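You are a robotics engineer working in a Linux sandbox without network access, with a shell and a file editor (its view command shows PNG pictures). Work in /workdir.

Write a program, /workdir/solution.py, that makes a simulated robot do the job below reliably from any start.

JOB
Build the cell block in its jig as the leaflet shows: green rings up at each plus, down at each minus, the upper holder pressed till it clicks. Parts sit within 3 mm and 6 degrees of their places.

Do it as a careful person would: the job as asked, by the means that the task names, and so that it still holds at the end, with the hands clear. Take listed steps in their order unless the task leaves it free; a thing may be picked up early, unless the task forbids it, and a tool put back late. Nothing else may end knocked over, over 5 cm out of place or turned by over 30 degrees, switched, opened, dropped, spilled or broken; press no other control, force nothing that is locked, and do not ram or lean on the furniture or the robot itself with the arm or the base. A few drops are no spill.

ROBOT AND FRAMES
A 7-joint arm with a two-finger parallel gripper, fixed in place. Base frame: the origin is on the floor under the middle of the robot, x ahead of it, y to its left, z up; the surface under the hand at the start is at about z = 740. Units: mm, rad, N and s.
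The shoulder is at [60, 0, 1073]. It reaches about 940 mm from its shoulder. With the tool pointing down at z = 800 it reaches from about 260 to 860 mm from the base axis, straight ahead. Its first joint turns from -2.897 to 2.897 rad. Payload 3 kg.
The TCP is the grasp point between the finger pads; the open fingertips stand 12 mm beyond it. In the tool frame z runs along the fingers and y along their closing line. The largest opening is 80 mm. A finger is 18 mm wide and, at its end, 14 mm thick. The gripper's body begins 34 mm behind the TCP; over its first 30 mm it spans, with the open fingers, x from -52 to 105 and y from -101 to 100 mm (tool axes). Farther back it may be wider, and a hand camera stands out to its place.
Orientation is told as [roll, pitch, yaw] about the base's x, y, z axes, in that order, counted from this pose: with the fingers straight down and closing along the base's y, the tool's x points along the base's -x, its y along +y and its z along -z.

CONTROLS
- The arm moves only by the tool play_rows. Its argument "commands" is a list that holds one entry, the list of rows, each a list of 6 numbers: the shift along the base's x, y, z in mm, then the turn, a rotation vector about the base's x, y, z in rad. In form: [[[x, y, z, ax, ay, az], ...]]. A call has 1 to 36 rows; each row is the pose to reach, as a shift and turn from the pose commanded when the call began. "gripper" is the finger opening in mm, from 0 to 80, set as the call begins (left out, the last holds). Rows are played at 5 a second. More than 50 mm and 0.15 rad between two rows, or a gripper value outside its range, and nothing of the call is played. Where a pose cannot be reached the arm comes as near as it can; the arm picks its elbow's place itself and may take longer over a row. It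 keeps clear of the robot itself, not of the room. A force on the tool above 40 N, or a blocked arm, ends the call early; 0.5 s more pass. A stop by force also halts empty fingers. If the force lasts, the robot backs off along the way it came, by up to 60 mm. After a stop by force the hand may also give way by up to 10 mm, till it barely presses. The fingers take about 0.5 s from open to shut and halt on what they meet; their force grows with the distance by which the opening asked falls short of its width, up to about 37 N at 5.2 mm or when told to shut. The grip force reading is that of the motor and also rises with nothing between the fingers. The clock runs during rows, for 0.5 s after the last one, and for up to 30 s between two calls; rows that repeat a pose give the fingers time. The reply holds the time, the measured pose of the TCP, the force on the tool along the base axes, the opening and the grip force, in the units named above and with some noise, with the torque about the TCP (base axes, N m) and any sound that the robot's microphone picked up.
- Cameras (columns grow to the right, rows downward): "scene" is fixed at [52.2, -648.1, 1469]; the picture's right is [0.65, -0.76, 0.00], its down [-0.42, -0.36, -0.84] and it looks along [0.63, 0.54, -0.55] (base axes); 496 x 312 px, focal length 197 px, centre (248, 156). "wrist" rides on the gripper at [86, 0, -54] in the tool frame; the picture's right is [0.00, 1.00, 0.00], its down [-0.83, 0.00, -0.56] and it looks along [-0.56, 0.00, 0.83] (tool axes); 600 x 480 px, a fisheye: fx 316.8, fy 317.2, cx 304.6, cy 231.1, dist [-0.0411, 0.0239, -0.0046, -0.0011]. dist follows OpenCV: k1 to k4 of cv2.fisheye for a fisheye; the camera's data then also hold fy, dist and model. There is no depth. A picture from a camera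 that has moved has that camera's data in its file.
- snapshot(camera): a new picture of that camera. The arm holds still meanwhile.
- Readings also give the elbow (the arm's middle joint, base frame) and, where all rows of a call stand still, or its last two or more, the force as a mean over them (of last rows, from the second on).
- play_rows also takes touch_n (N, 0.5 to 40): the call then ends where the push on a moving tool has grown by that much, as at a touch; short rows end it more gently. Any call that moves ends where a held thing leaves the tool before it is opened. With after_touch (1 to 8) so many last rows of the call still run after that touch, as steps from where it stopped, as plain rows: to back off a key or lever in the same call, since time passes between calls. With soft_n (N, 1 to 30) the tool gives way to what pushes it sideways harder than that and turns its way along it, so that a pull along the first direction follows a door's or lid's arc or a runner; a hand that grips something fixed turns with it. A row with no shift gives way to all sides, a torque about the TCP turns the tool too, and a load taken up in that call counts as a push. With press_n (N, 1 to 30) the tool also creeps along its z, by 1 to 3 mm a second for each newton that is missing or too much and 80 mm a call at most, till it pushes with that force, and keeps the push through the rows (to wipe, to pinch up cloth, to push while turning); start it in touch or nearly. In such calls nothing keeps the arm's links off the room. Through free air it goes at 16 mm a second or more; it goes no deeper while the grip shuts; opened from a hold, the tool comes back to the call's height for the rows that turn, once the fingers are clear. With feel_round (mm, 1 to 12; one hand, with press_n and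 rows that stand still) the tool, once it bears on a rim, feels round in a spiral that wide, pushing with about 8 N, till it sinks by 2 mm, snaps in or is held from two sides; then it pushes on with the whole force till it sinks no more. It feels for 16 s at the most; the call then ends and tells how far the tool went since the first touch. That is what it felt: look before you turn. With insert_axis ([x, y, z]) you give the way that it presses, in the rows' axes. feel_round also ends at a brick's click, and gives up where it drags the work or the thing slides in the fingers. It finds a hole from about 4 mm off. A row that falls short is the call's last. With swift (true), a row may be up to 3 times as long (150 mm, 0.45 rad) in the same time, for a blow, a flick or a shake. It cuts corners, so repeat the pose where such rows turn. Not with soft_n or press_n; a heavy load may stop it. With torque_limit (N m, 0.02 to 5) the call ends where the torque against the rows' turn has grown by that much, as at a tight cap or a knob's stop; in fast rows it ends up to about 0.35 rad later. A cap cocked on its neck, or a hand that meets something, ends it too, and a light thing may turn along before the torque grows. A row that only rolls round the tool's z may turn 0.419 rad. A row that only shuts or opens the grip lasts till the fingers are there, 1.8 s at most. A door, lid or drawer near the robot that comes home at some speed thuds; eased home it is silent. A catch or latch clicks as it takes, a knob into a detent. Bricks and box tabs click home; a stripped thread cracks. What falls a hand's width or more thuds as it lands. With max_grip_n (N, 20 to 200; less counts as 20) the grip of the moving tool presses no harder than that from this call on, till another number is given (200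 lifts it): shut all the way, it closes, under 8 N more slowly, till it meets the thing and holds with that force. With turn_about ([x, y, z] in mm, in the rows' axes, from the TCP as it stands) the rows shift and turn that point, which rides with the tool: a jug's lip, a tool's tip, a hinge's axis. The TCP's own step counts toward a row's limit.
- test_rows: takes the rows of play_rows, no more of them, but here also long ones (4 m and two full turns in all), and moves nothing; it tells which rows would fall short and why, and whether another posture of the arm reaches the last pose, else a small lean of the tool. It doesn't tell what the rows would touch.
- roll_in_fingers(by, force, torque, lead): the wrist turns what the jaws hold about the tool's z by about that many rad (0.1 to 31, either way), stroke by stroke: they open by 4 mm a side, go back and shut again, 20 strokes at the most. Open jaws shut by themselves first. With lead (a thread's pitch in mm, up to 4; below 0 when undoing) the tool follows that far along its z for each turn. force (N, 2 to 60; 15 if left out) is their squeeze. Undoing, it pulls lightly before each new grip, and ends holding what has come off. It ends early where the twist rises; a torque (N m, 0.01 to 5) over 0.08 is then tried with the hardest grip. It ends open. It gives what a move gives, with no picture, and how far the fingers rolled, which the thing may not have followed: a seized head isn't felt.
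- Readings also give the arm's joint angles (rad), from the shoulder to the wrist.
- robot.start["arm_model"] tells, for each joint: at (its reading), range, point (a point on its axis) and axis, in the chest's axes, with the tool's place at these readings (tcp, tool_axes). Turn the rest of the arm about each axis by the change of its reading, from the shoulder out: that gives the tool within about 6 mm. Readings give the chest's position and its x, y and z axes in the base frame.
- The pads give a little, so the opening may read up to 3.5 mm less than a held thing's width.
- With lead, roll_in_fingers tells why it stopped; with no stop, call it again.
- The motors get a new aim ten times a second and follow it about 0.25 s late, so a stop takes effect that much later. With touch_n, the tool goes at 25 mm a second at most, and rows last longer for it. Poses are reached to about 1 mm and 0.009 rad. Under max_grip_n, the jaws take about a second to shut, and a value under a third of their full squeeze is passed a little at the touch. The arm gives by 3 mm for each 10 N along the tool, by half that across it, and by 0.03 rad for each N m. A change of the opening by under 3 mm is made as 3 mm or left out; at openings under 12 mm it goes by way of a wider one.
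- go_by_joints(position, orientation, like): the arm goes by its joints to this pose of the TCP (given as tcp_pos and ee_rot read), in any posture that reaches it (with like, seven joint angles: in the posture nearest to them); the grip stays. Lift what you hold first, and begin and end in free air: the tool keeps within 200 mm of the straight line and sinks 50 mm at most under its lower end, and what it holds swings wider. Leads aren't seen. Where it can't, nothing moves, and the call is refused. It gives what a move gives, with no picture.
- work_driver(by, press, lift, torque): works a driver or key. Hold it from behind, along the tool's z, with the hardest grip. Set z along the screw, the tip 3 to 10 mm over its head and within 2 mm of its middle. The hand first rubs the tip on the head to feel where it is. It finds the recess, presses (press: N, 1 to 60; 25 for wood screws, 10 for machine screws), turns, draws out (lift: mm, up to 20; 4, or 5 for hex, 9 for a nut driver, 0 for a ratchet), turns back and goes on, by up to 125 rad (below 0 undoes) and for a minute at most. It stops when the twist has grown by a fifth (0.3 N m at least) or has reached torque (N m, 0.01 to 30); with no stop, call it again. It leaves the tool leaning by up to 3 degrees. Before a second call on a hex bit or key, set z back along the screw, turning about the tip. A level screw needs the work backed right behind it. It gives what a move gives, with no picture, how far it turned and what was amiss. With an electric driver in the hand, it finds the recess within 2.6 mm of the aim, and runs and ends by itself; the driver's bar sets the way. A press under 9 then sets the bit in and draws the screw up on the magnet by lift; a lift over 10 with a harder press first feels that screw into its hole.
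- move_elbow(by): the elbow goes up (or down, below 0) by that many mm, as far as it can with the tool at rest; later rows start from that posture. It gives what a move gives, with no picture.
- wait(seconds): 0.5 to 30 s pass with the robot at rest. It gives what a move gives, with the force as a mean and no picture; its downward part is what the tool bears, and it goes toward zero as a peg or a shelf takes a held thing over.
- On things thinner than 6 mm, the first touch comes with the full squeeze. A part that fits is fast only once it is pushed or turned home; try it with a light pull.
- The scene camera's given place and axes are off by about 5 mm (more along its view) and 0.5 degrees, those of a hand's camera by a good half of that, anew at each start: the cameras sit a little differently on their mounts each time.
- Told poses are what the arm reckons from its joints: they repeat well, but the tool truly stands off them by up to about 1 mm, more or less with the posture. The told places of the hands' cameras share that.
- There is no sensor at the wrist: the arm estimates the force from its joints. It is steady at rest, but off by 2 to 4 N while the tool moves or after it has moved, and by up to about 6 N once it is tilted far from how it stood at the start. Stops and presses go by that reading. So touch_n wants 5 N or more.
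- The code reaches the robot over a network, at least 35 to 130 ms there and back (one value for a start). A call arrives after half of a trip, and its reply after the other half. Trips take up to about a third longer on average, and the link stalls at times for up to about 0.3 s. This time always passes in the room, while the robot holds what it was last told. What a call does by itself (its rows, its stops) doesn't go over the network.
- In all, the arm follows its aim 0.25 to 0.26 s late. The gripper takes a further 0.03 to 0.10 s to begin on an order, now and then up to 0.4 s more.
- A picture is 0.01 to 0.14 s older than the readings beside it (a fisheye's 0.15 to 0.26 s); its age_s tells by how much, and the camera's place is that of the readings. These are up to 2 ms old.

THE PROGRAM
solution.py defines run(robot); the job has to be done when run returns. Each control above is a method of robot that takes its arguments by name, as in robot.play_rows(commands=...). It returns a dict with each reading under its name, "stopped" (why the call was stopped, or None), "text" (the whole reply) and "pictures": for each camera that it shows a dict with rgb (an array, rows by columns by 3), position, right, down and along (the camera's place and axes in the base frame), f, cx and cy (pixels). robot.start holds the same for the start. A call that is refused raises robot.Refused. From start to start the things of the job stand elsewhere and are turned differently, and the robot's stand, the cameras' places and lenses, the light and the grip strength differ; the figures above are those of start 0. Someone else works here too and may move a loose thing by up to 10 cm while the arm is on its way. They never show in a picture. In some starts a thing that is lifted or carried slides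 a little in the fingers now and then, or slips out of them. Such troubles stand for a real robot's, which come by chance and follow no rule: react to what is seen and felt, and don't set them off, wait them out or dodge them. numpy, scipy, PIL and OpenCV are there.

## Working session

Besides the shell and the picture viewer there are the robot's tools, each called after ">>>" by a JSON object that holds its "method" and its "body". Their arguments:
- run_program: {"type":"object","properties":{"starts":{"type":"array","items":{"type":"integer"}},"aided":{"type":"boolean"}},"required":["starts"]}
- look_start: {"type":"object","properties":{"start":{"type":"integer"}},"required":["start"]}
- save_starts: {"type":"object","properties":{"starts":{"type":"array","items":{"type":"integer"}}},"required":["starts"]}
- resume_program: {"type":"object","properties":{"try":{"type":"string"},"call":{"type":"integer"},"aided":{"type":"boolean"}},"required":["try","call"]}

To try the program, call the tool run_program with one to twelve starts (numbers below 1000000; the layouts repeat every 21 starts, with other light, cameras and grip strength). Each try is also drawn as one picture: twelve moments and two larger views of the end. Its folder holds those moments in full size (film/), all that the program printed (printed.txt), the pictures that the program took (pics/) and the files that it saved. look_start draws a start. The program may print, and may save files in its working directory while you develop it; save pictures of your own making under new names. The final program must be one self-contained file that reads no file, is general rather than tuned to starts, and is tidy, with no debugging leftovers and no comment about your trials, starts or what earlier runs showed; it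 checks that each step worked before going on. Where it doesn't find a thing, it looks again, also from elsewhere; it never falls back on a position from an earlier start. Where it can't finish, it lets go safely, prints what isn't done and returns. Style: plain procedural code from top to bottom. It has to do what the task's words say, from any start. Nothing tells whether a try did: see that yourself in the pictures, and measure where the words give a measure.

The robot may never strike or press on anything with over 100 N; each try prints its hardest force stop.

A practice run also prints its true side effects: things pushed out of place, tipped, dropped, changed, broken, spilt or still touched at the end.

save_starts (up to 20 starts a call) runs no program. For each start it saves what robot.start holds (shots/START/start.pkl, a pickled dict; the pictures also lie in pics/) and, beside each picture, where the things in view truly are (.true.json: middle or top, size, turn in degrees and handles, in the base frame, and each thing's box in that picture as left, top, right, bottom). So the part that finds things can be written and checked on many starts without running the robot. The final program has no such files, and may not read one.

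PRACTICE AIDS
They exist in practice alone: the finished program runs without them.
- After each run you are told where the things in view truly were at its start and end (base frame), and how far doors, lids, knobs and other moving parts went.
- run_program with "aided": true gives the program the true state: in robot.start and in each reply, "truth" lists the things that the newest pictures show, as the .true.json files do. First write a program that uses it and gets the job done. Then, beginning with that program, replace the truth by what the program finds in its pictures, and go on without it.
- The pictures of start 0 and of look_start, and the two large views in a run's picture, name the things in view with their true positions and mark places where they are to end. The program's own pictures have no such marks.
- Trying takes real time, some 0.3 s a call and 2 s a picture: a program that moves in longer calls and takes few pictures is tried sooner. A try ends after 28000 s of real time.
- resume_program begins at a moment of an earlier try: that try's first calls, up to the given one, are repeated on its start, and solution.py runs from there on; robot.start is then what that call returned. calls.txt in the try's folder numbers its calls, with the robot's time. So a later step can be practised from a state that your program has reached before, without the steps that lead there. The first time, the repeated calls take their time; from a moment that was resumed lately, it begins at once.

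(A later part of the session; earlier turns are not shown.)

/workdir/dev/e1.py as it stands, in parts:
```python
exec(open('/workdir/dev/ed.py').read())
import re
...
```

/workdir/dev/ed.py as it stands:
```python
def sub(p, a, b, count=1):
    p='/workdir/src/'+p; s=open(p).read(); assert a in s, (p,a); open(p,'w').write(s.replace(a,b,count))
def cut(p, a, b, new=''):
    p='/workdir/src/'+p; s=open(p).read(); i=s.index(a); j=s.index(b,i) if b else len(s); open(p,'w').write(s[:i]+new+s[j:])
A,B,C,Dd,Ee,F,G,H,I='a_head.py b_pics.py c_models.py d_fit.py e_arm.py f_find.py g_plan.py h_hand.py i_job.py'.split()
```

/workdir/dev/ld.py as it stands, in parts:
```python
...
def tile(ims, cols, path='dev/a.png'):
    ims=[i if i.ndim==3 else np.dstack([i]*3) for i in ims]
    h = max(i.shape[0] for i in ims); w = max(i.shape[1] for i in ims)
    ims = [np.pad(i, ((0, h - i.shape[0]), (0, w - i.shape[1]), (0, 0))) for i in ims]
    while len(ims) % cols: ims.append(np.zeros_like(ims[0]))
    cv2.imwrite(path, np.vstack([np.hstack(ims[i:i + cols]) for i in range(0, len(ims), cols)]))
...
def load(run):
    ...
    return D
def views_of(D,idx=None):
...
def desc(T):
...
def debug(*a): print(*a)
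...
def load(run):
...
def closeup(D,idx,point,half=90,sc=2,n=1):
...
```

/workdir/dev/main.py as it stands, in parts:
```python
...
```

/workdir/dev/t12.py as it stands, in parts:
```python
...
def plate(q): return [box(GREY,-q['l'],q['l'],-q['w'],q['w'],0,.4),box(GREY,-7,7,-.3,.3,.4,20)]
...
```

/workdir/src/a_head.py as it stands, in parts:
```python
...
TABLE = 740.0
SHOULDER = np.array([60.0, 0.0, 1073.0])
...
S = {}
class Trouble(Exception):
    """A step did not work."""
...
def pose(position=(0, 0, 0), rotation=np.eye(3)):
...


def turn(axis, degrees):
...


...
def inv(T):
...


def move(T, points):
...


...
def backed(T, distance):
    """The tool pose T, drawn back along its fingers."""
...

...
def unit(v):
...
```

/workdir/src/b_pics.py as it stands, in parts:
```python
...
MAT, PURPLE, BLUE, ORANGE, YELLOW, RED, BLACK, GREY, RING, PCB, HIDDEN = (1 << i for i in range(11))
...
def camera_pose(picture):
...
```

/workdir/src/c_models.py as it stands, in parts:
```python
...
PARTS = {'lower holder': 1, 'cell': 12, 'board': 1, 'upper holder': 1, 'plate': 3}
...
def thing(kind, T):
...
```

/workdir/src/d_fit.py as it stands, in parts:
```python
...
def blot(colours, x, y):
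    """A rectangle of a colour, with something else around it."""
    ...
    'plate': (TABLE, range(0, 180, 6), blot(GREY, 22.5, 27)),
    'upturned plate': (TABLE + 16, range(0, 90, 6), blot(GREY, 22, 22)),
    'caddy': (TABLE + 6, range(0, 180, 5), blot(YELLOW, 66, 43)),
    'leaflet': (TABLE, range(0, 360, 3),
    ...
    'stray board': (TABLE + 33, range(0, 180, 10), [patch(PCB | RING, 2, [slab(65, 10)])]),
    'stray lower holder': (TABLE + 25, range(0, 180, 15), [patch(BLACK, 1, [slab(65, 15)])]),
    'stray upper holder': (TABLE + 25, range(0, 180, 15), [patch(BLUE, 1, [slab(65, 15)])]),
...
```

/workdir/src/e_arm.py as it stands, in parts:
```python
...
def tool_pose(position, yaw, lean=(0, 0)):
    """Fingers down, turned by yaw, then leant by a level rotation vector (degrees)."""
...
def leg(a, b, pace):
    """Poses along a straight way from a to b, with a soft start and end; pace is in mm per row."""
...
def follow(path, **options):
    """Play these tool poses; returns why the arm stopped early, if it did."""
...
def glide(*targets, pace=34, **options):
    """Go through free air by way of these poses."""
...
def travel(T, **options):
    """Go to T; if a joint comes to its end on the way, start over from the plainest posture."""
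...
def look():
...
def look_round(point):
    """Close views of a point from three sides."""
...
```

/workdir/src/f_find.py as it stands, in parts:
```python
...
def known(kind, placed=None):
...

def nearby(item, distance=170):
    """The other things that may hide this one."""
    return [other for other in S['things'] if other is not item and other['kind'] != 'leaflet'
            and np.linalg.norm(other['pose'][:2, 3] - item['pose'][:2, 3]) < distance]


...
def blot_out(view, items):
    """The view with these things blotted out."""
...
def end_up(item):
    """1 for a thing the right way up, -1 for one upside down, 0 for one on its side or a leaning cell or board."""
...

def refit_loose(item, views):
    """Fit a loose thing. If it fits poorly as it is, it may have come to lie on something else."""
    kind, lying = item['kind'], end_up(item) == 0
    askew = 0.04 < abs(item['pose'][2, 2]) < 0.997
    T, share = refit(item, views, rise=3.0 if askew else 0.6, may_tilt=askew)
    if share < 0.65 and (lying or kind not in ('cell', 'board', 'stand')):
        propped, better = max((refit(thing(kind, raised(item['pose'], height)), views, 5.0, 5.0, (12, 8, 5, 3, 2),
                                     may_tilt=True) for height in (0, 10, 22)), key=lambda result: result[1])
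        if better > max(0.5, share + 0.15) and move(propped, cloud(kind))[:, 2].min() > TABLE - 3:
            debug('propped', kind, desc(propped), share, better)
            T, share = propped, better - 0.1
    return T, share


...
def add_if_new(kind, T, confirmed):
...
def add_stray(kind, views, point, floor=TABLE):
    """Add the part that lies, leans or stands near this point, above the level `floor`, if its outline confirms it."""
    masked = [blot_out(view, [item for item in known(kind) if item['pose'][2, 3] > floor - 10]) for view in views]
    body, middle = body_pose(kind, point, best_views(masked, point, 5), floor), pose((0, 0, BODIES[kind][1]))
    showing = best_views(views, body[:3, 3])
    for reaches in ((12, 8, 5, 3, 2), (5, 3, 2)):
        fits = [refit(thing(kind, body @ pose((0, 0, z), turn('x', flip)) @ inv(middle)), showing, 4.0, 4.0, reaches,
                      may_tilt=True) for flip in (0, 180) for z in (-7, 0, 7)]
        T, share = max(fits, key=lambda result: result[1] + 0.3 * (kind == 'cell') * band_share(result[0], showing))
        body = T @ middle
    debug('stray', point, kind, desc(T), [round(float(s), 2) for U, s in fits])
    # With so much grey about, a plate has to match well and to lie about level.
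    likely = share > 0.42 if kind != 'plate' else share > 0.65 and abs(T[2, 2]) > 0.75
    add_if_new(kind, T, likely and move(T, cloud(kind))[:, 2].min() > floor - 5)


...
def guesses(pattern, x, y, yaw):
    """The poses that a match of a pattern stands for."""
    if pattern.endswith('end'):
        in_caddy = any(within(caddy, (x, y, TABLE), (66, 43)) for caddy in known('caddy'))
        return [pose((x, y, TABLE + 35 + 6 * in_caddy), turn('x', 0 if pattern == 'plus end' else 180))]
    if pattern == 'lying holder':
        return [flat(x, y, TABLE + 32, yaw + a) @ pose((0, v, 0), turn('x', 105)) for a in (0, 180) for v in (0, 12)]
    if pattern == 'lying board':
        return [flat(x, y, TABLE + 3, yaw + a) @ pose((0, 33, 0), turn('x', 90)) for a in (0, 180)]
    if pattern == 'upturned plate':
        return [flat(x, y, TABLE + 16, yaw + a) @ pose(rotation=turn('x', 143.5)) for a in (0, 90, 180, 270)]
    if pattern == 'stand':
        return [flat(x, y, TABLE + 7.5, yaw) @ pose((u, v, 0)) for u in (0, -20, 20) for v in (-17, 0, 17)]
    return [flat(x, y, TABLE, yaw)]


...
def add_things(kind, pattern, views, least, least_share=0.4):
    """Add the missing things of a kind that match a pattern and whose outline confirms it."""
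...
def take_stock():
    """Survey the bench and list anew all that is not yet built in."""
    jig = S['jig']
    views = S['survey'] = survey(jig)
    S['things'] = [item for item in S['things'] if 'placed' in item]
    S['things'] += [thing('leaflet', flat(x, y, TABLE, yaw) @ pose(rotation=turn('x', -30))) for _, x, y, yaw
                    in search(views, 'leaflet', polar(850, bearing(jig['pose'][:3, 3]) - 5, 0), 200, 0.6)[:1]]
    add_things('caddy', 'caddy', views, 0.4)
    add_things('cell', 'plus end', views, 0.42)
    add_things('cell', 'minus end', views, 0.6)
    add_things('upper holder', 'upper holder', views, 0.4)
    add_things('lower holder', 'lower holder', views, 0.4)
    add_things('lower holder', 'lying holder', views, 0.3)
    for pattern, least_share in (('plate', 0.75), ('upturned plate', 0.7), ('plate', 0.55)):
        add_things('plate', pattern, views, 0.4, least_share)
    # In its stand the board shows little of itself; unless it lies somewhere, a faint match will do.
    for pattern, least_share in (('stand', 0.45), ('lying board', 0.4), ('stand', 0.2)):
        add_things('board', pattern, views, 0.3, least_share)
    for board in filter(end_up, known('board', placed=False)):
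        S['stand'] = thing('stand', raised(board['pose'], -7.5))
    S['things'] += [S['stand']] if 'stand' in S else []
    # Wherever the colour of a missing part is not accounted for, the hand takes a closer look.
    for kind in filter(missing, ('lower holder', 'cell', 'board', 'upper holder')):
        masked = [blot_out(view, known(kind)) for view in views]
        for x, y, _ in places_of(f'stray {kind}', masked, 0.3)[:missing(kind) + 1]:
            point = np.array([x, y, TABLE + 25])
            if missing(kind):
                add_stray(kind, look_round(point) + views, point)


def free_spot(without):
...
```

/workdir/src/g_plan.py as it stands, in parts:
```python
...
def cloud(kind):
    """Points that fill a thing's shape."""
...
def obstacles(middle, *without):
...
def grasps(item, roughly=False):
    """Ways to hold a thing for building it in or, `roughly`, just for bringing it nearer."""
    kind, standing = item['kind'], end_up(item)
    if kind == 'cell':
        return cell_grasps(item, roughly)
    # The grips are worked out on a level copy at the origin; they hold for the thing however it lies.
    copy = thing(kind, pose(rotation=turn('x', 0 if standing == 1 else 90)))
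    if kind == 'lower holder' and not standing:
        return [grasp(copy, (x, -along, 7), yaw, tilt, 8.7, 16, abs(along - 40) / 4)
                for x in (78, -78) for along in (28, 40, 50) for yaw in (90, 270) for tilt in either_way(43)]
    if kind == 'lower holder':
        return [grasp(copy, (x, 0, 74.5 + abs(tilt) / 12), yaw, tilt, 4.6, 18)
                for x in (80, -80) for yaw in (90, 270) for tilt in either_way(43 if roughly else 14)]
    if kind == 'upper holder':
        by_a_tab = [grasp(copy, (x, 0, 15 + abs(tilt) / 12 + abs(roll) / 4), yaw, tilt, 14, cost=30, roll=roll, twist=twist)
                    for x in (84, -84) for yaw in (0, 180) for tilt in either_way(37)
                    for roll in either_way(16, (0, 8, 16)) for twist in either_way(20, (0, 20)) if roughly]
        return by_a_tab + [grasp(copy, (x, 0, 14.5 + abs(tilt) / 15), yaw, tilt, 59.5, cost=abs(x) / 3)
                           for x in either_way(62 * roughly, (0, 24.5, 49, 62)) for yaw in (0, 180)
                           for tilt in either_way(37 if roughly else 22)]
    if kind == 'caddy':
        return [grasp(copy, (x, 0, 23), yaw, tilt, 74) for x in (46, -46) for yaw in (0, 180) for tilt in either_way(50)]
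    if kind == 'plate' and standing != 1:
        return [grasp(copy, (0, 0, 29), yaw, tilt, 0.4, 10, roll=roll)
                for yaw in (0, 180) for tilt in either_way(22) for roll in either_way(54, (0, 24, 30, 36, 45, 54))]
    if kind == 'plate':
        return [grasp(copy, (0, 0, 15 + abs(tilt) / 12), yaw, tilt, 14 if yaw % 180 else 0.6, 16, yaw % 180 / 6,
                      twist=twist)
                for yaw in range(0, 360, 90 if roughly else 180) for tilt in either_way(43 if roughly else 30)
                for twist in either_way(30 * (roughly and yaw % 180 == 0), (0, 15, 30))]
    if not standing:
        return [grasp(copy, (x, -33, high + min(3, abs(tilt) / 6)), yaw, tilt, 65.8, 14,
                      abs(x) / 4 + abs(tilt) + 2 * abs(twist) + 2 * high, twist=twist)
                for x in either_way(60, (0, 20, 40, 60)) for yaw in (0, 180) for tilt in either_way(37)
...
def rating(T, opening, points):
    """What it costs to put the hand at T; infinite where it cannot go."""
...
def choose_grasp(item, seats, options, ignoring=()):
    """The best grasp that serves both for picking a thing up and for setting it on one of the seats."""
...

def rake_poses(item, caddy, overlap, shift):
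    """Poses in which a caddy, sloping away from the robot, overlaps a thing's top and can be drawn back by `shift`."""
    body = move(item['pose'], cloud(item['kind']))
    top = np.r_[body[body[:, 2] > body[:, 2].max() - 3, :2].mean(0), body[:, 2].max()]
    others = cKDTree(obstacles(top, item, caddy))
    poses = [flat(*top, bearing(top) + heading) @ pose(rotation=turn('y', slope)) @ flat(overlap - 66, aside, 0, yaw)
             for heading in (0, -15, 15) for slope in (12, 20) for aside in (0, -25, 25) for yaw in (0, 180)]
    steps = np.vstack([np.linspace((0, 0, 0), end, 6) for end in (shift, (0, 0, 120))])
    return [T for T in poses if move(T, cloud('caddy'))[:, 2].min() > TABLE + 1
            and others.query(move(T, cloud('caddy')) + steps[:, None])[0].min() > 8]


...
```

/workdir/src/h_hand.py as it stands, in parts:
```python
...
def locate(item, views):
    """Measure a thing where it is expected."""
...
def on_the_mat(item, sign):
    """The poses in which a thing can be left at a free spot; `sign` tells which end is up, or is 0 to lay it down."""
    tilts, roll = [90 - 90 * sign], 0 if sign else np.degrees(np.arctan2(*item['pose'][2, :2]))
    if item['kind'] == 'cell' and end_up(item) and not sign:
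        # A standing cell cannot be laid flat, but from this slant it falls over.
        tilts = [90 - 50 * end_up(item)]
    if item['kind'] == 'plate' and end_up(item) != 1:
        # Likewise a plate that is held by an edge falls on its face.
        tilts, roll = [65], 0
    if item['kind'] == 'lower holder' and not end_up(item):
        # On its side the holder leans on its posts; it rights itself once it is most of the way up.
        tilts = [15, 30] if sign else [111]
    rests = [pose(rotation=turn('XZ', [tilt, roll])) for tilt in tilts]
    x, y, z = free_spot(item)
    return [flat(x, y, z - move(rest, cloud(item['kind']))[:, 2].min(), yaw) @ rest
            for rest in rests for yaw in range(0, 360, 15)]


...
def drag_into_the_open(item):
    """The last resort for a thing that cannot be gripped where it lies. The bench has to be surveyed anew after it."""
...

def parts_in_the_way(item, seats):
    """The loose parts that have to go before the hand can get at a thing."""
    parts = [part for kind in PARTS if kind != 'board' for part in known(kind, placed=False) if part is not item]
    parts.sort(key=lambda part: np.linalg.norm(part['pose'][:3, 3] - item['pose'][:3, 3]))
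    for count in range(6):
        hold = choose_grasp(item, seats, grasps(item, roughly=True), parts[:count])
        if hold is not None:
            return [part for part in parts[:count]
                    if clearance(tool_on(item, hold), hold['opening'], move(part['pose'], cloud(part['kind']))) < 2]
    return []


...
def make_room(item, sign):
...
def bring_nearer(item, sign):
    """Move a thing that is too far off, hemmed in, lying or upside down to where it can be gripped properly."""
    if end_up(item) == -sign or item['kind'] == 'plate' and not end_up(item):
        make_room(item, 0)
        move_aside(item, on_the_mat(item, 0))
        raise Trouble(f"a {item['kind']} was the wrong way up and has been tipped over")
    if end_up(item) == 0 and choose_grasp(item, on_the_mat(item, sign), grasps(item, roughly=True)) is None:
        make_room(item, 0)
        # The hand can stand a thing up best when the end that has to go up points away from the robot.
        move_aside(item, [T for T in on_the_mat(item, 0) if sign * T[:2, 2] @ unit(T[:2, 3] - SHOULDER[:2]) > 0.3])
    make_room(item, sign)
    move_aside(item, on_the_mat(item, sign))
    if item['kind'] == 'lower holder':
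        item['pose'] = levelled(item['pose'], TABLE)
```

>>> {"method": "resume_program", "body": {"try": "045_start85", "call": 389}}

```text
start 85: the program ran to its end; ended at 1822 s after 470 calls; force stops 2, the hardest at 40 N; side effects: none; picture: runs/051_start85/film.png
truly, at the start (base frame, mm): black lower holder middle [731.0, 200.0, 776.0], turned -85.0 degrees; green sensing board middle [556.0, 574.0, 781.0], turned 15.0 degrees; banded cell middle [931.0, -108.0, 775.0], turned 36.0 degrees; banded cell middle [722.0, -215.0, 781.0], turned -13.0 degrees; banded cell middle [778.0, -249.0, 781.0], turned 128.0 degrees; banded cell middle [733.0, -260.0, 781.0], turned 81.0 degrees; banded cell middle [802.0, -103.0, 775.0], turned 37.0 degrees; banded cell middle [582.0, 285.0, 775.0], turned 17.0 degrees; banded cell middle [712.0, -170.0, 781.0], turned -107.0 degrees; banded cell middle [725.0, 333.0, 781.0], turned -166.0 degrees; banded cell middle [698.0, 485.0, 775.0], turned 104.0 degrees; banded cell middle [502.0, 427.0, 775.0], turned -50.0 degrees; banded cell middle [677.0, 377.0, 781.0], turned 53.0 degrees; banded cell middle [721.0, 425.0, 781.0], turned 6.0 degrees; tabbed nickel plate middle [472.0, -247.0, 750.0], turned 132.0 degrees; tabbed nickel plate middle [540.0, -350.0, 750.0], turned 101.0 degrees
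truly, at the end (base frame, mm): black lower holder middle [594.0, 99.0, 786.0], turned -90.0 degrees; banded cell middle [577.0, 62.0, 787.0], turned -26.0 degrees; banded cell middle [612.0, 63.0, 787.0], turned -29.0 degrees; banded cell middle [577.0, 87.0, 787.0], turned 125.0 degrees; banded cell middle [577.0, 112.0, 787.0], turned -12.0 degrees; banded cell middle [577.0, 38.0, 787.0], turned -3.0 degrees; banded cell middle [613.0, 38.0, 788.0], turned -139.0 degrees; banded cell middle [577.0, 161.0, 787.0], turned -94.0 degrees; banded cell middle [577.0, 136.0, 787.0], turned 113.0 degrees; tabbed nickel plate middle [595.0, 100.0, 835.0], turned -90.0 degrees; tabbed nickel plate middle [795.0, 71.0, 749.0], turned -108.0 degrees; tabbed nickel plate middle [595.0, 149.0, 835.0], turned -90.0 degrees; blue upper holder middle [595.0, 99.0, 821.0], turned -90.0 degrees; yellow cell caddy middle [700.0, 378.0, 752.0], turned -88.0 degrees; leaflet middle [944.0, 162.0, 873.0], turned -102.0 degrees; yellow cell caddy middle [745.0, -210.0, 752.0], turned -76.0 degrees
te was dropped on purpose
nickel plate 3: the plate could not be gripped and has been dragged into the open
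nickel plate 3: the plate could not be gripped and has been dragged into the open
nickel plate 3: the plate could not be gripped and has been dragged into the open
nickel plate 3: the plate could not be gripped and has been dragged into the open
nickel plate 3: the plate could not be gripped and has been dragged into the open
Stopped: gave up on the nickel plate 3. Not done: nickel plate 3
```

```bash
cd /workdir && r=$(ls -d runs/05*_start85 | tail -1); echo $r; grep -v -E "\] (locate|grip|base|settled|straight|press|down|threaded) " $r/full.txt | cut -c1-150 | head -50
```

```text
runs/051_start85
[389 p-1] CHECKPOINT 
[389 p-1] STEP nickel plate 1
[391 p0] PART plate [ 540.5  -349.59  739.38] [-78.44   0.     0.  ] [ 0. -0. 15.]
[403 p2] pick plate [ 0.37 -0.15 -0.25 -0.29  0.11  0.28] width 0.8 44.4
[406 p2] FORCED DROP plate (100, -14, 20)
nickel plate 1: the plate was dropped on purpose
[428 p11] CHECKPOINT stock
[428 p11] STEP nickel plate 1
[432 p12] PART plate [ 587.12 -207.72  739.87] [-33.2   0.    0. ] [ 0. -0. 15.]
[439 p14] pick plate [ 0.06 -0.04  0.3  -0.11  0.23  0.12] width 0.8 43.7
[449 p16] placed [0.72 0.07 1.33] [0.   0.   0.01] 0.94
[449 p16] CHECKPOINT 
[449 p16] STEP nickel plate 2
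[451 p17] PART plate [ 553.89 -166.97  740.66] [16.23  0.    0.  ] [-0.  0. 15.]
[462 p19] pick plate [-0.13 -0.47 -0.12 -0.    0.11  0.26] width 0.8 44.1
[464 p19] FORCED DROP plate (30, -45, 0)
nickel plate 2: the plate was dropped on purpose
[488 p28] CHECKPOINT stock
[488 p28] STEP nickel plate 2
[490 p29] PART plate [ 472.29 -245.56  740.14] [-47.97   0.     0.  ] [ 0. -0. 15.]
[501 p31] pick plate [-0.12 -0.22 -0.31 -0.29  0.   -0.06] width 0.8 44.0
[515 p33] placed [-0.81  0.44  0.7 ] [0.   0.   0.13] 0.96
[515 p33] CHECKPOINT 
[515 p33] STEP nickel plate 3
[517 p34] nearer plate [387.36 -15.03 761.89] [ 28.01 -38.17  -4.34] [ 0.  0. -0.] [ 537.92 -291.88  764.47]
[528 p36] pick plate [-0.12 -0.43 -0.04  0.17 -0.19 -0.09] width 0.0 44.0
nickel plate 3: the fingers missed the plate
[555 p48] placed [0. 0. 0.] [0. 0. 0.] 0.0
[555 p48] stray [596.38  50.76 832.37] plate [560.34 33.48 832.79 yaw -87.41 tilt -6.78 -54.06] [0.0, 0.21, 0.25, 0.0, 0.19, 0.22]
[555 p48] stray [595.24 100.03 833.7 ] plate [579.35 116.64 866.29 yaw 124.50 tilt -50.32 -23.58] [0.0, 0.45, 0.4, 0.0, 0.47, 0.42]
[555 p48] stray [595.4  160.03 833.7 ] plate [561.25 167.15 859.73 yaw 140.12 tilt 48.11 20.34] [0.0, 0.0, 0.0, 0.0, 0.0, 0.0]
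[555 p48] stray [595.07  40.03 833.7 ] plate [565.23 15.10 820.25 yaw 4.88 tilt 30.74 -5.08] [0.13, 0.29, 0.0, 0.13, 0.26, 0.0]
[555 p48] CHECKPOINT stock
[555 p48] STEP nickel plate 3
nickel plate 3: no plate was found
[578 p58] propped plate [383.57 -18.62 757.77 yaw 121.08 tilt 22.51 -36.99] 0.4262295081967213 0.8913043478260869
[578 p58] CHECKPOINT stock
[578 p58] STEP nickel plate 3
[580 p59] drag plate [384.50 -20.15 788.15 yaw 180.00 tilt 0.00 0.00] [ 84.57 -30.78   0.  ]
[582 p59] touch [384.90 -20.20 782.10 yaw -179.89 tilt 0.17 -0.23] [1.4, -0.9, -0.4]
[583 p59] >> stopped in row 15: the force on the tool passed its limit at {} [448.0, -43.0, 752.2]
[583 p59] dragged [448.00 -43.00 752.20 yaw -179.89 tilt 0.00 -0.11] [-0.5, 0.1, 2.4]
nickel plate 3: the plate could not be gripped and has been dragged into the open
[604 p68] CHECKPOINT stock
[604 p68] STEP nickel plate 3
[606 p69] nearer plate [388.8    4.26 756.59] [-56.06  29.41  -4.07] [33.38 -0.   13.49] [ 537.83 -292.03  764.47]
[614 p71] >> stopped in row 1: the force on the tool passed its limit at  {} [368.3, -7.8, 773.3]
[614 p71] pick plate [ 0.25 -0.   -0.43 -0.19  0.21  0.32] width 13.5 0.0
nickel plate 3: the fingers missed the plate
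[641 p83] placed [0. 0. 0.] [ 0.  0. -0.] 0.0
```

```bash
cd /workdir && r=runs/051_start85; awk '/STEP nickel plate 3/{f=1} f' $r/full.txt | grep -v -E "\] (grip|base|settled|straight|press|down|threaded|stray|CHECKPOINT|STEP|placed) " | cut -c1-150 | head -70; ls -la $r/log.pkl
```

```text
[517 p34] nearer plate [387.36 -15.03 761.89] [ 28.01 -38.17  -4.34] [ 0.  0. -0.] [ 537.92 -291.88  764.47]
[519 p35] locate plate [-4.76  6.81  9.44] 0.62
[521 p36] locate plate [-11.94  -3.45   2.51] 0.59
[521 p36] locate plate [  6.3   -7.18 -11.78] 0.54
[528 p36] pick plate [-0.12 -0.43 -0.04  0.17 -0.19 -0.09] width 0.0 44.0
nickel plate 3: the fingers missed the plate
nickel plate 3: no plate was found
[578 p58] propped plate [383.57 -18.62 757.77 yaw 121.08 tilt 22.51 -36.99] 0.4262295081967213 0.8913043478260869
[580 p59] drag plate [384.50 -20.15 788.15 yaw 180.00 tilt 0.00 0.00] [ 84.57 -30.78   0.  ]
[582 p59] touch [384.90 -20.20 782.10 yaw -179.89 tilt 0.17 -0.23] [1.4, -0.9, -0.4]
[583 p59] >> stopped in row 15: the force on the tool passed its limit at {} [448.0, -43.0, 752.2]
[583 p59] dragged [448.00 -43.00 752.20 yaw -179.89 tilt 0.00 -0.11] [-0.5, 0.1, 2.4]
nickel plate 3: the plate could not be gripped and has been dragged into the open
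[606 p69] nearer plate [388.8    4.26 756.59] [-56.06  29.41  -4.07] [33.38 -0.   13.49] [ 537.83 -292.03  764.47]
[609 p70] locate plate [-0.21 -0.71  0.77] 0.9
[611 p71] locate plate [-0.47  0.54 -0.24] 0.94
[611 p71] locate plate [ 0.49  0.03 -0.64] 0.92
[614 p71] >> stopped in row 1: the force on the tool passed its limit at  {} [368.3, -7.8, 773.3]
[614 p71] pick plate [ 0.25 -0.   -0.43 -0.19  0.21  0.32] width 13.5 0.0
nickel plate 3: the fingers missed the plate
nickel plate 3: no plate was found
[666 p94] nearer plate [384.59   0.58 756.61] [-60.62   5.36  -8.76] [45.  0.  0.] [ 538.09 -291.6   764.47]
[668 p95] locate plate [-0.78 -0.17  1.21] 0.94
[670 p96] locate plate [ 0.17  0.38 -0.62] 0.92
[670 p96] locate plate [ 0.14 -0.23 -0.27] 0.93
[674 p96] pick plate [-0.46  0.87 -0.91  0.1  -0.01 -0.07] width 6.0 43.7
[680 p96] landed [-0.55 -0.19  1.83 -0.02 -0.25  0.12] [1.5, 0.7, -1.3]
nickel plate 3: a plate was the wrong way up and has been tipped over
[707 p106] PART plate [ 538.73 -278.95  740.32] [-0.34  0.    0.  ] [-0.  0. 15.]
[709 p107] locate plate [ 0.23 -0.87  0.42] 0.94
[711 p108] locate plate [ 0.12 -0.04 -0.16] 0.9
[711 p108] locate plate [-0.1   0.01  0.12] 0.92
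[717 p108] pick plate [-0.21  0.34  0.1   0.11  0.    0.36] width 0.8 43.9
[719 p108] FORCED DROP plate (-40, 45, 40)
nickel plate 3: the plate was dropped on purpose
[745 p118] drag plate [790.70 75.54 777.95 yaw 150.00 tilt 12.84 -7.41] [-45.    77.94   0.  ]
[747 p118] touch [791.50 75.80 774.60 yaw 149.98 tilt 13.15 -7.46] [1.3, -0.7, 3.4]
[748 p118] dragged [747.80 149.60 753.90 yaw 149.81 tilt 13.10 -7.76] [4.8, -7.5, 5.2]
nickel plate 3: the plate could not be gripped and has been dragged into the open
[769 p127] propped plate [791.23 74.00 756.03 yaw -104.42 tilt 31.55 -7.38] 0.6216216216216216 0.7718120805369127
[771 p128] drag plate [789.82 75.29 776.80 yaw 150.00 tilt 12.84 -7.41] [-45.    77.94   0.  ]
[773 p128] touch [789.30 80.40 772.00 yaw 150.21 tilt 12.98 -6.97] [0.8, -1.0, 0.8]
[774 p128] dragged [746.10 153.90 754.00 yaw 150.21 tilt 13.20 -7.36] [5.9, -6.5, 7.1]
nickel plate 3: the plate could not be gripped and has been dragged into the open
[799 p138] drag plate [788.68 74.78 776.22 yaw 150.00 tilt 12.84 -7.41] [-45.    77.94   0.  ]
[801 p138] touch [790.00 75.90 774.30 yaw 149.98 tilt 12.91 -7.33] [0.7, -0.2, 1.0]
[802 p138] dragged [745.80 151.00 754.10 yaw 149.98 tilt 12.99 -7.51] [3.4, -7.3, 5.9]
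nickel plate 3: the plate could not be gripped and has been dragged into the open
[823 p147] propped plate [789.55 73.37 757.04 yaw -106.43 tilt 31.62 -8.03] 0.42953020134228187 0.8289473684210527
[825 p148] drag plate [788.19 74.63 777.80 yaw 150.00 tilt 12.84 -7.41] [-45.    77.94   0.  ]
[827 p148] touch [788.30 78.00 772.80 yaw 149.98 tilt 13.23 -7.32] [0.6, -0.2, 1.4]
[828 p148] dragged [745.30 152.20 754.10 yaw 149.98 tilt 13.41 -7.55] [4.1, -8.1, 6.9]
nickel plate 3: the plate could not be gripped and has been dragged into the open
[853 p158] drag plate [790.55 73.61 774.77 yaw 180.00 tilt 0.00 0.00] [-57.85  68.94   0.  ]
[855 p158] touch [790.90 73.80 778.40 yaw -179.89 tilt 0.00 -0.11] [1.3, 0.2, 1.9]
[856 p158] dragged [735.40 139.90 752.20 yaw 180.00 tilt 0.34 -0.06] [4.1, -8.4, 6.7]
nickel plate 3: the plate could not be gripped and has been dragged into the open
Stopped: gave up on the nickel plate 3. Not done: nickel plate 3
[859 p158] END 1821.5
-rw-r--r-- 1 agent agent 138622112 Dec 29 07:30 runs/051_start85/log.pkl
```

```bash
cd /workdir && cat > dev/t98.py <<'E'
exec(open('dev/ld.py').read())
D=load('051_start85')
ims=closeup(D,range(20,29),(387,-15,752),50,4,2)+closeup(D,[35],(387,-15,752),100,2)+closeup(D,[36],(387,-15,752),100,2)+closeup(D,range(50,59),(387,-15,752),50,4,2)+closeup(D,[70],(388,4,752),100,2)+closeup(D,[71],(388,4,752),100,2)
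tile(ims,4)
E
python dev/t98.py
```

```text
(no output)
```

View /workdir/dev/a.png

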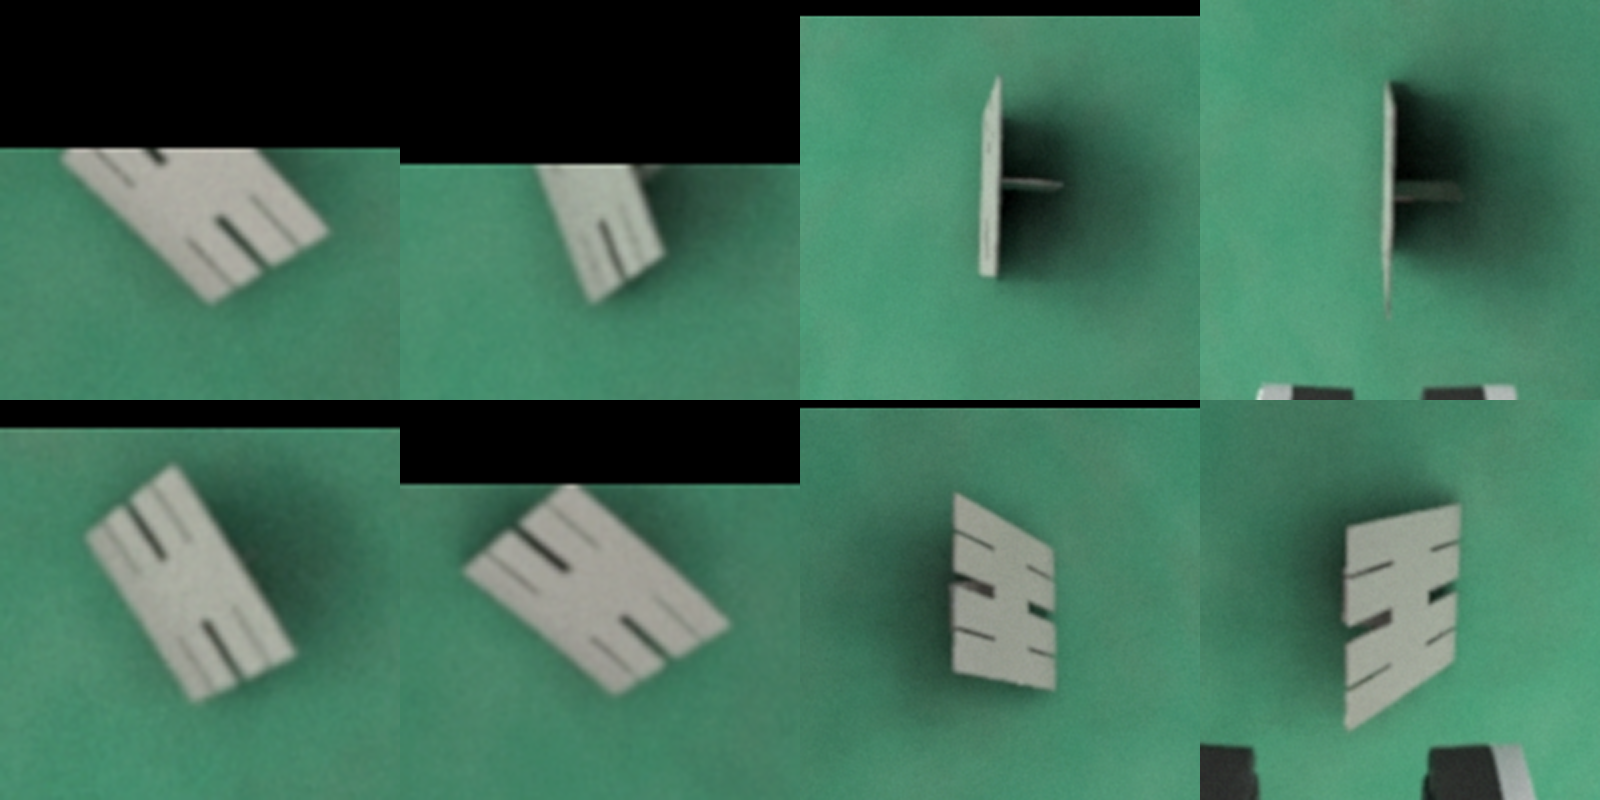

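```bash
cd /workdir && cat > /tmp/e.py <<'E'
exec(open('/workdir/dev/ed.py').read())
# finder
sub(Dd,"""    'upturned plate': (TABLE + 16, range(0, 90, 6), blot(GREY, 22, 22)),
""","")
sub(Dd,"""    'stray lower holder':""","""    'stray plate': (TABLE + 16, range(0, 180, 15), blot(GREY, 18, 25)),
    'stray lower holder':""")
cut(F,"    if pattern == 'upturned plate':","    if pattern == 'stand':")
sub(F,"""def refit_loose(item, views):""",'''def tab_down(plate):
    """A slanting plate looks alike either way up. It is upturned if its tab then just reaches the mat."""
    upturned = plate @ pose(rotation=turn('x', 180 * (plate[2, 2] > 0)))
    return upturned if abs(move(upturned, [(7, 0, 20), (-7, 0, 20)])[:, 2].min() - TABLE) < 5 else plate


def refit_loose(item, views):''')
sub(F,"""            T, share = propped, better - 0.1
    return T, share
""","""            T, share = propped, better - 0.1
    return tab_down(T) if kind == 'plate' else T, share
""")
sub(F,"""    # With so much grey about, a plate has to match well and to lie about level.
    likely = share > 0.42 if kind != 'plate' else share > 0.65 and abs(T[2, 2]) > 0.75
    add_if_new(kind, T, likely and move(T, cloud(kind))[:, 2].min() > floor - 5)
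""","""    likely = share > 0.42 and move(T, cloud(kind))[:, 2].min() > floor - 5
    if kind == 'plate':
        # With so much grey about, a plate has to match well, and on the block to lie about level.
        T, likely = tab_down(T), likely and share > 0.65 and (floor == TABLE or abs(T[2, 2]) > 0.75)
    add_if_new(kind, T, likely)
""")
sub(F,"""    for pattern, least_share in (('plate', 0.75), ('upturned plate', 0.7), ('plate', 0.55)):
        add_things('plate', pattern, views, 0.4, least_share)
""","""    add_things('plate', 'plate', views, 0.4, 0.75)
""")
sub(F,"""    for kind in filter(missing, ('lower holder', 'cell', 'board', 'upper holder')):
        masked = [blot_out(view, known(kind)) for view in views]
""","""    for kind in filter(missing, PARTS):
        masked = [blot_out(view, alike(kind)) for view in views]
""")
sub(F,"""                add_stray(kind, look_round(point) + views, point)
""","""                add_stray(kind, look_round(point) + views, point)
    add_things('plate', 'plate', views, 0.4, 0.55)
""")
sub(F,"""def nearby(item""",'''def alike(kind):
    """The known things that have a part's colour."""
    return known(kind) + known('jig') * (kind == 'plate')


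def nearby(item''')
sub(F,"[item for item in known(kind) if item['pose'][2, 3] > floor - 10]","[item for item in alike(kind) if item['pose'][2, 3] > floor - 10]")
# planning
cut(G,"    if kind == 'plate' and standing != 1:","    if kind == 'plate':")
sub(G,"""    copy = thing(kind, pose(rotation=turn('x', 0 if standing == 1 else 90)))
""","""    copy = thing(kind, pose(rotation=turn('x', 0 if standing == 1 or kind == 'plate' else 90)))
""")
sub(G,"""def rake_poses(""",'''def choose_tipping(plate):
    """The path on which the shut fingers swing an upturned plate's raised edge up and over its lowest one."""
    low, _, _, high = sorted(move(plate['pose'], [(22.5, 0, 0), (-22.5, 0, 0), (0, 27, 0), (0, -27, 0)]), key=lambda p: p[2])
    length, way, out = np.linalg.norm(high - low), unit((low - high) * (1, 1, 0)), unit((high - SHOULDER) * (1, 1, 0))
    angles = np.linspace(np.arcsin((high - low)[2] / length), 2.0, 20)
    arc = low + length * (np.outer(np.sin(angles), (0, 0, 1)) - np.outer(np.cos(angles), way))
    others, heading = obstacles(high, plate), np.degrees(np.arctan2(way[1], way[0]))
    for outward, under, yaw in product((0, 15, -15, 30, 40), (20, 0, -15), (0, 180)):
        T = tool_pose((0, 0, 0), heading + yaw, np.cross(outward * out + under * way, (0, 0, 1))[:2])
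        # The fingers rise a little faster than the edge, so that their friction lifts it.
        path = [pose(p) @ T @ pose((-9 * np.sign(T[:3, 0] @ way), 0, z)) for p, z in zip(arc, np.linspace(5, -3, 20))]
        path = leg(pose(-10 * way) @ path[0], path[0], 3) + path
        if all(rating(U, 0, others) < 20 for U in path[::4] + [backed(path[0], 45)]):
            return path
    return None


def rake_poses(''')
# hand
cut(H,"    if item['kind'] == 'plate' and end_up(item) != 1:","    if item['kind'] == 'lower holder' and not end_up(item):")
sub(H,"""def parts_in_the_way(""",'''def tip_over(plate):
    """Push an upturned plate over onto its face."""
    locate(plate, look_round(plate['pose'][:3, 3]))
    path = choose_tipping(plate)
    if path is None:
        drag_into_the_open(plate)
    debug('tip', desc(plate['pose']), desc(path[0]), desc(path[-1]))
    travel(backed(path[0], 45), gripper=0.0)
    glide(path[0], pace=5, touch_n=12)
    follow(path + [path[-1]] * 3, touch_n=12)
    debug('tipped', desc(S['tool']), look() and S['reading']['contact_force'])
    raise Trouble('a plate was the wrong way up and has been tipped over')


def parts_in_the_way(''')
sub(H,"""    if end_up(item) == -sign or item['kind'] == 'plate' and not end_up(item):
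        make_room(item, 0)""","""    if item['kind'] == 'plate' and item['pose'][2, 2] < 0:
        tip_over(item)
    if end_up(item) == -sign:
        make_room(item, 0)""")
sub(H,"""    if end_up(item) == 0 and choose_grasp(item, on_the_mat(item, sign), grasps(item, roughly=True)) is None:""",
"""    lying = end_up(item) == 0 and item['kind'] != 'plate'
    if lying and choose_grasp(item, on_the_mat(item, sign), grasps(item, roughly=True)) is None:""")
E
python /tmp/e.py && cat > dev/t99.py <<'E'
exec(open('dev/ld.py').read())
import zlib,re
run='051_start85'; D=load(run)
L=open(f'runs/{run}/full.txt').read()
for c,p in re.findall(r'\[(\d+) p(\d+)\] CHECKPOINT stock',L):
    c,p=int(c),int(p)
    S.update(pickle.loads(zlib.decompress(open(f'runs/{run}/state_{c}.pkl','rb').read())))
    tools=np.array([v['tool'][:3,3] for v in S['survey']])
    idx=[i for i in range(max(0,p-16),p+1) if np.linalg.norm(tools-(camera_pose(D['pics'][i])@inv(S['mount']))[:3,3],axis=1).min()<.01]
    V=views_of(D,idx); survey=lambda j:V; look_round=lambda p:[]
    old=[desc(t['pose']) for t in known('plate',placed=False)]; t=time.time()
    take_stock(); print(c,len(V),round(time.time()-t),'s')
    for t in known('plate',placed=False):
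        P=choose_tipping(t) if t['pose'][2,2]<0 else None
        print('   ',desc(t['pose']),round(t['pose'][2,2],2),P and (desc(P[0]),desc(P[-1])))
E
python dev/t99.py 2>&1 | cut -c1-200
```

```text
numpy/_core/fromnumeric.py:3860: RuntimeWarning: Mean of empty slice.
  return _methods._mean(a, axis=axis, dtype=dtype,
numpy/_core/_methods.py:144: RuntimeWarning: invalid value encountered in scalar divide
  ret = ret.dtype.type(ret / rcount)
428 9 7 s
    [471.81 -245.27 740.82 yaw 132.16 tilt 0.00 0.00] 1.0 None
    [587.12 -207.72 739.87 yaw 146.80 tilt 0.00 0.00] 1.0 None
    [553.89 -166.97 740.66 yaw 16.23 tilt 0.00 0.00] 1.0 None
stray [386.56 -15.58 765.  ] plate [383.73 -18.34 757.78 yaw -58.31 tilt -23.09 36.77] [0.92, 0.92, 0.92, 0.86, 0.86, 0.86]
488 9 9 s
    [472.29 -245.56 740.14 yaw 132.03 tilt 0.00 0.00] 1.0 None
    [383.73 -18.34 757.78 yaw -58.31 tilt -23.09 36.77] -0.65 ('[367.06 8.66 769.83 yaw 121.69 tilt 0.00 0.00]', '[396.55 -39.11 784.65 yaw 121.69 tilt 0.00 0.00]')
stray [246.57 308.25 765.  ] plate [250.78 311.87 841.89 yaw -163.62 tilt 12.11 -56.00] [0.28, 0.26, 0.2, 0.32, 0.25, 0.2]
stray [ 252.57 -319.75  765.  ] plate [272.00 -281.11 778.29 yaw 155.78 tilt -28.46 -17.32] [0.0, 0.0, 0.0, 0.0, 0.0, 0.0]
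555 9 10 s
propped plate [383.57 -18.62 757.77 yaw 121.08 tilt 22.51 -36.99] 0.4262295081967213 0.8913043478260869
578 9 7 s
    [383.57 -18.62 757.77 yaw 121.08 tilt -22.51 36.99] -0.65 ('[367.16 8.61 769.77 yaw 121.08 tilt 0.00 0.00]', '[396.20 -39.57 784.68 yaw 121.08 tilt 0.00 0.00]')
stray [392.57   6.29 765.  ] plate [388.79 4.27 756.56 yaw -59.69 tilt -28.55 -15.77] [0.94, 0.96, 0.96, 0.96, 0.96, 0.96]
604 9 9 s
    [388.79 4.27 756.56 yaw -59.69 tilt -28.55 -15.77] -0.82 ('[355.13 -15.94 766.93 yaw -149.02 tilt 0.00 0.00]', '[419.38 22.63 793.30 yaw -149.02 tilt 0.00 0.00]')
stray [246.58 306.06 765.  ] plate [248.82 311.00 826.21 yaw -127.83 tilt -14.57 54.98] [0.32, 0.27, 0.24, 0.31, 0.27, 0.24]
stray [ 252.58 -317.94  765.  ] plate [267.80 -276.30 797.60 yaw 151.67 tilt -32.95 -20.89] [0.0, 0.57, 0.0, 0.0, 0.52, 0.0]
641 9 11 s
stray [382.55   0.65 765.  ] plate [384.58 0.58 756.63 yaw -60.60 tilt -28.60 -15.75] [0.95, 0.95, 0.95, 0.91, 0.91, 0.91]
664 9 9 s
    [384.58 0.58 756.63 yaw -60.60 tilt -28.60 -15.75] -0.82 ('[350.48 -18.84 767.01 yaw -150.33 tilt 0.00 0.00]', '[415.57 18.23 793.34 yaw -150.33 tilt 0.00 0.00]')
705 9 7 s
    [538.73 -278.95 740.32 yaw -0.34 tilt 0.00 0.00] 1.0 None
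stray [784.56  76.32 765.  ] plate [790.91 78.63 750.72 yaw 167.75 tilt -29.12 13.49] [0.52, 0.52, 0.52, 0.51, 0.51, 0.51]
stray [246.56 308.32 765.  ] plate [253.28 303.88 829.17 yaw 7.23 tilt 7.69 -56.66] [0.25, 0.39, 0.5, 0.25, 0.33, 0.38]
743 9 11 s
stray [784.56  76.32 765.  ] plate [791.37 73.95 755.74 yaw -104.50 tilt -32.03 7.47] [0.77, 0.77, 0.77, 0.77, 0.77, 0.77]
769 9 9 s
    [791.37 73.95 755.74 yaw -104.50 tilt 32.03 -7.47] -0.82 None
stray [782.53  75.02 765.  ] plate [790.25 73.44 755.20 yaw 73.51 tilt -31.54 8.17] [0.78, 0.78, 0.78, 0.78, 0.78, 0.78]
797 9 9 s
    [790.25 73.44 755.20 yaw 73.51 tilt 31.54 -8.17] -0.82 None
stray [782.56  74.3  765.  ] plate [788.42 77.94 750.94 yaw -15.77 tilt -28.05 14.76] [0.53, 0.53, 0.53, 0.54, 0.53, 0.52]
stray [248.56 306.3  765.  ] plate [254.09 304.81 824.69 yaw -176.94 tilt 14.71 -7.24] [0.45, 0.45, 0.45, 0.45, 0.45, 0.45]
823 9 10 s
stray [782.56  76.49 765.  ] plate [789.45 73.88 755.87 yaw 72.17 tilt -31.12 9.33] [0.83, 0.83, 0.83, 0.83, 0.83, 0.83]
851 9 9 s
    [789.45 73.88 755.87 yaw 72.17 tilt 31.12 -9.33] -0.82 None
```

```bash
cd /workdir && ls && wc -l src/*.py && ls runs | tail -20 && cat dev/mk.py
```

```text
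dev
pics
runs
shots
solution.py
src
src_023
src_026
src_031
src_037
src_045
src_050
start0
  100 src/a_head.py
   91 src/b_pics.py
   77 src/c_models.py
  206 src/d_fit.py
  180 src/e_arm.py
  288 src/f_find.py
  220 src/g_plan.py
  415 src/h_hand.py
  255 src/i_job.py
 1832 total
043_start58
044_start72
045_start75
045_start76
045_start77
045_start78
045_start79
045_start80
045_start81
045_start82
045_start84
045_start85
045_start86
045_start87
046_start79
047_start75
048_start85
049_start78
050_start72
051_start85
import sys,glob,base64,zlib
"""mk.py main.py [run call]"""
s=''.join(open(f).read() for f in sorted(glob.glob('/workdir/src/*.py')))+open('/workdir/dev/hook.py').read()
if len(sys.argv)>2:
    d=open(glob.glob(f'/workdir/runs/{sys.argv[2]}/state_{sys.argv[3]}.pkl')[0],'rb').read()
    s+=f'RESUME=({sys.argv[3]},{base64.b64encode(d)!r})\n'
    s+=f'OLD={int(sys.argv[2][:3])<=23}\n'
open('/workdir/solution.py','w').write(s+open(sys.argv[1]).read())
```

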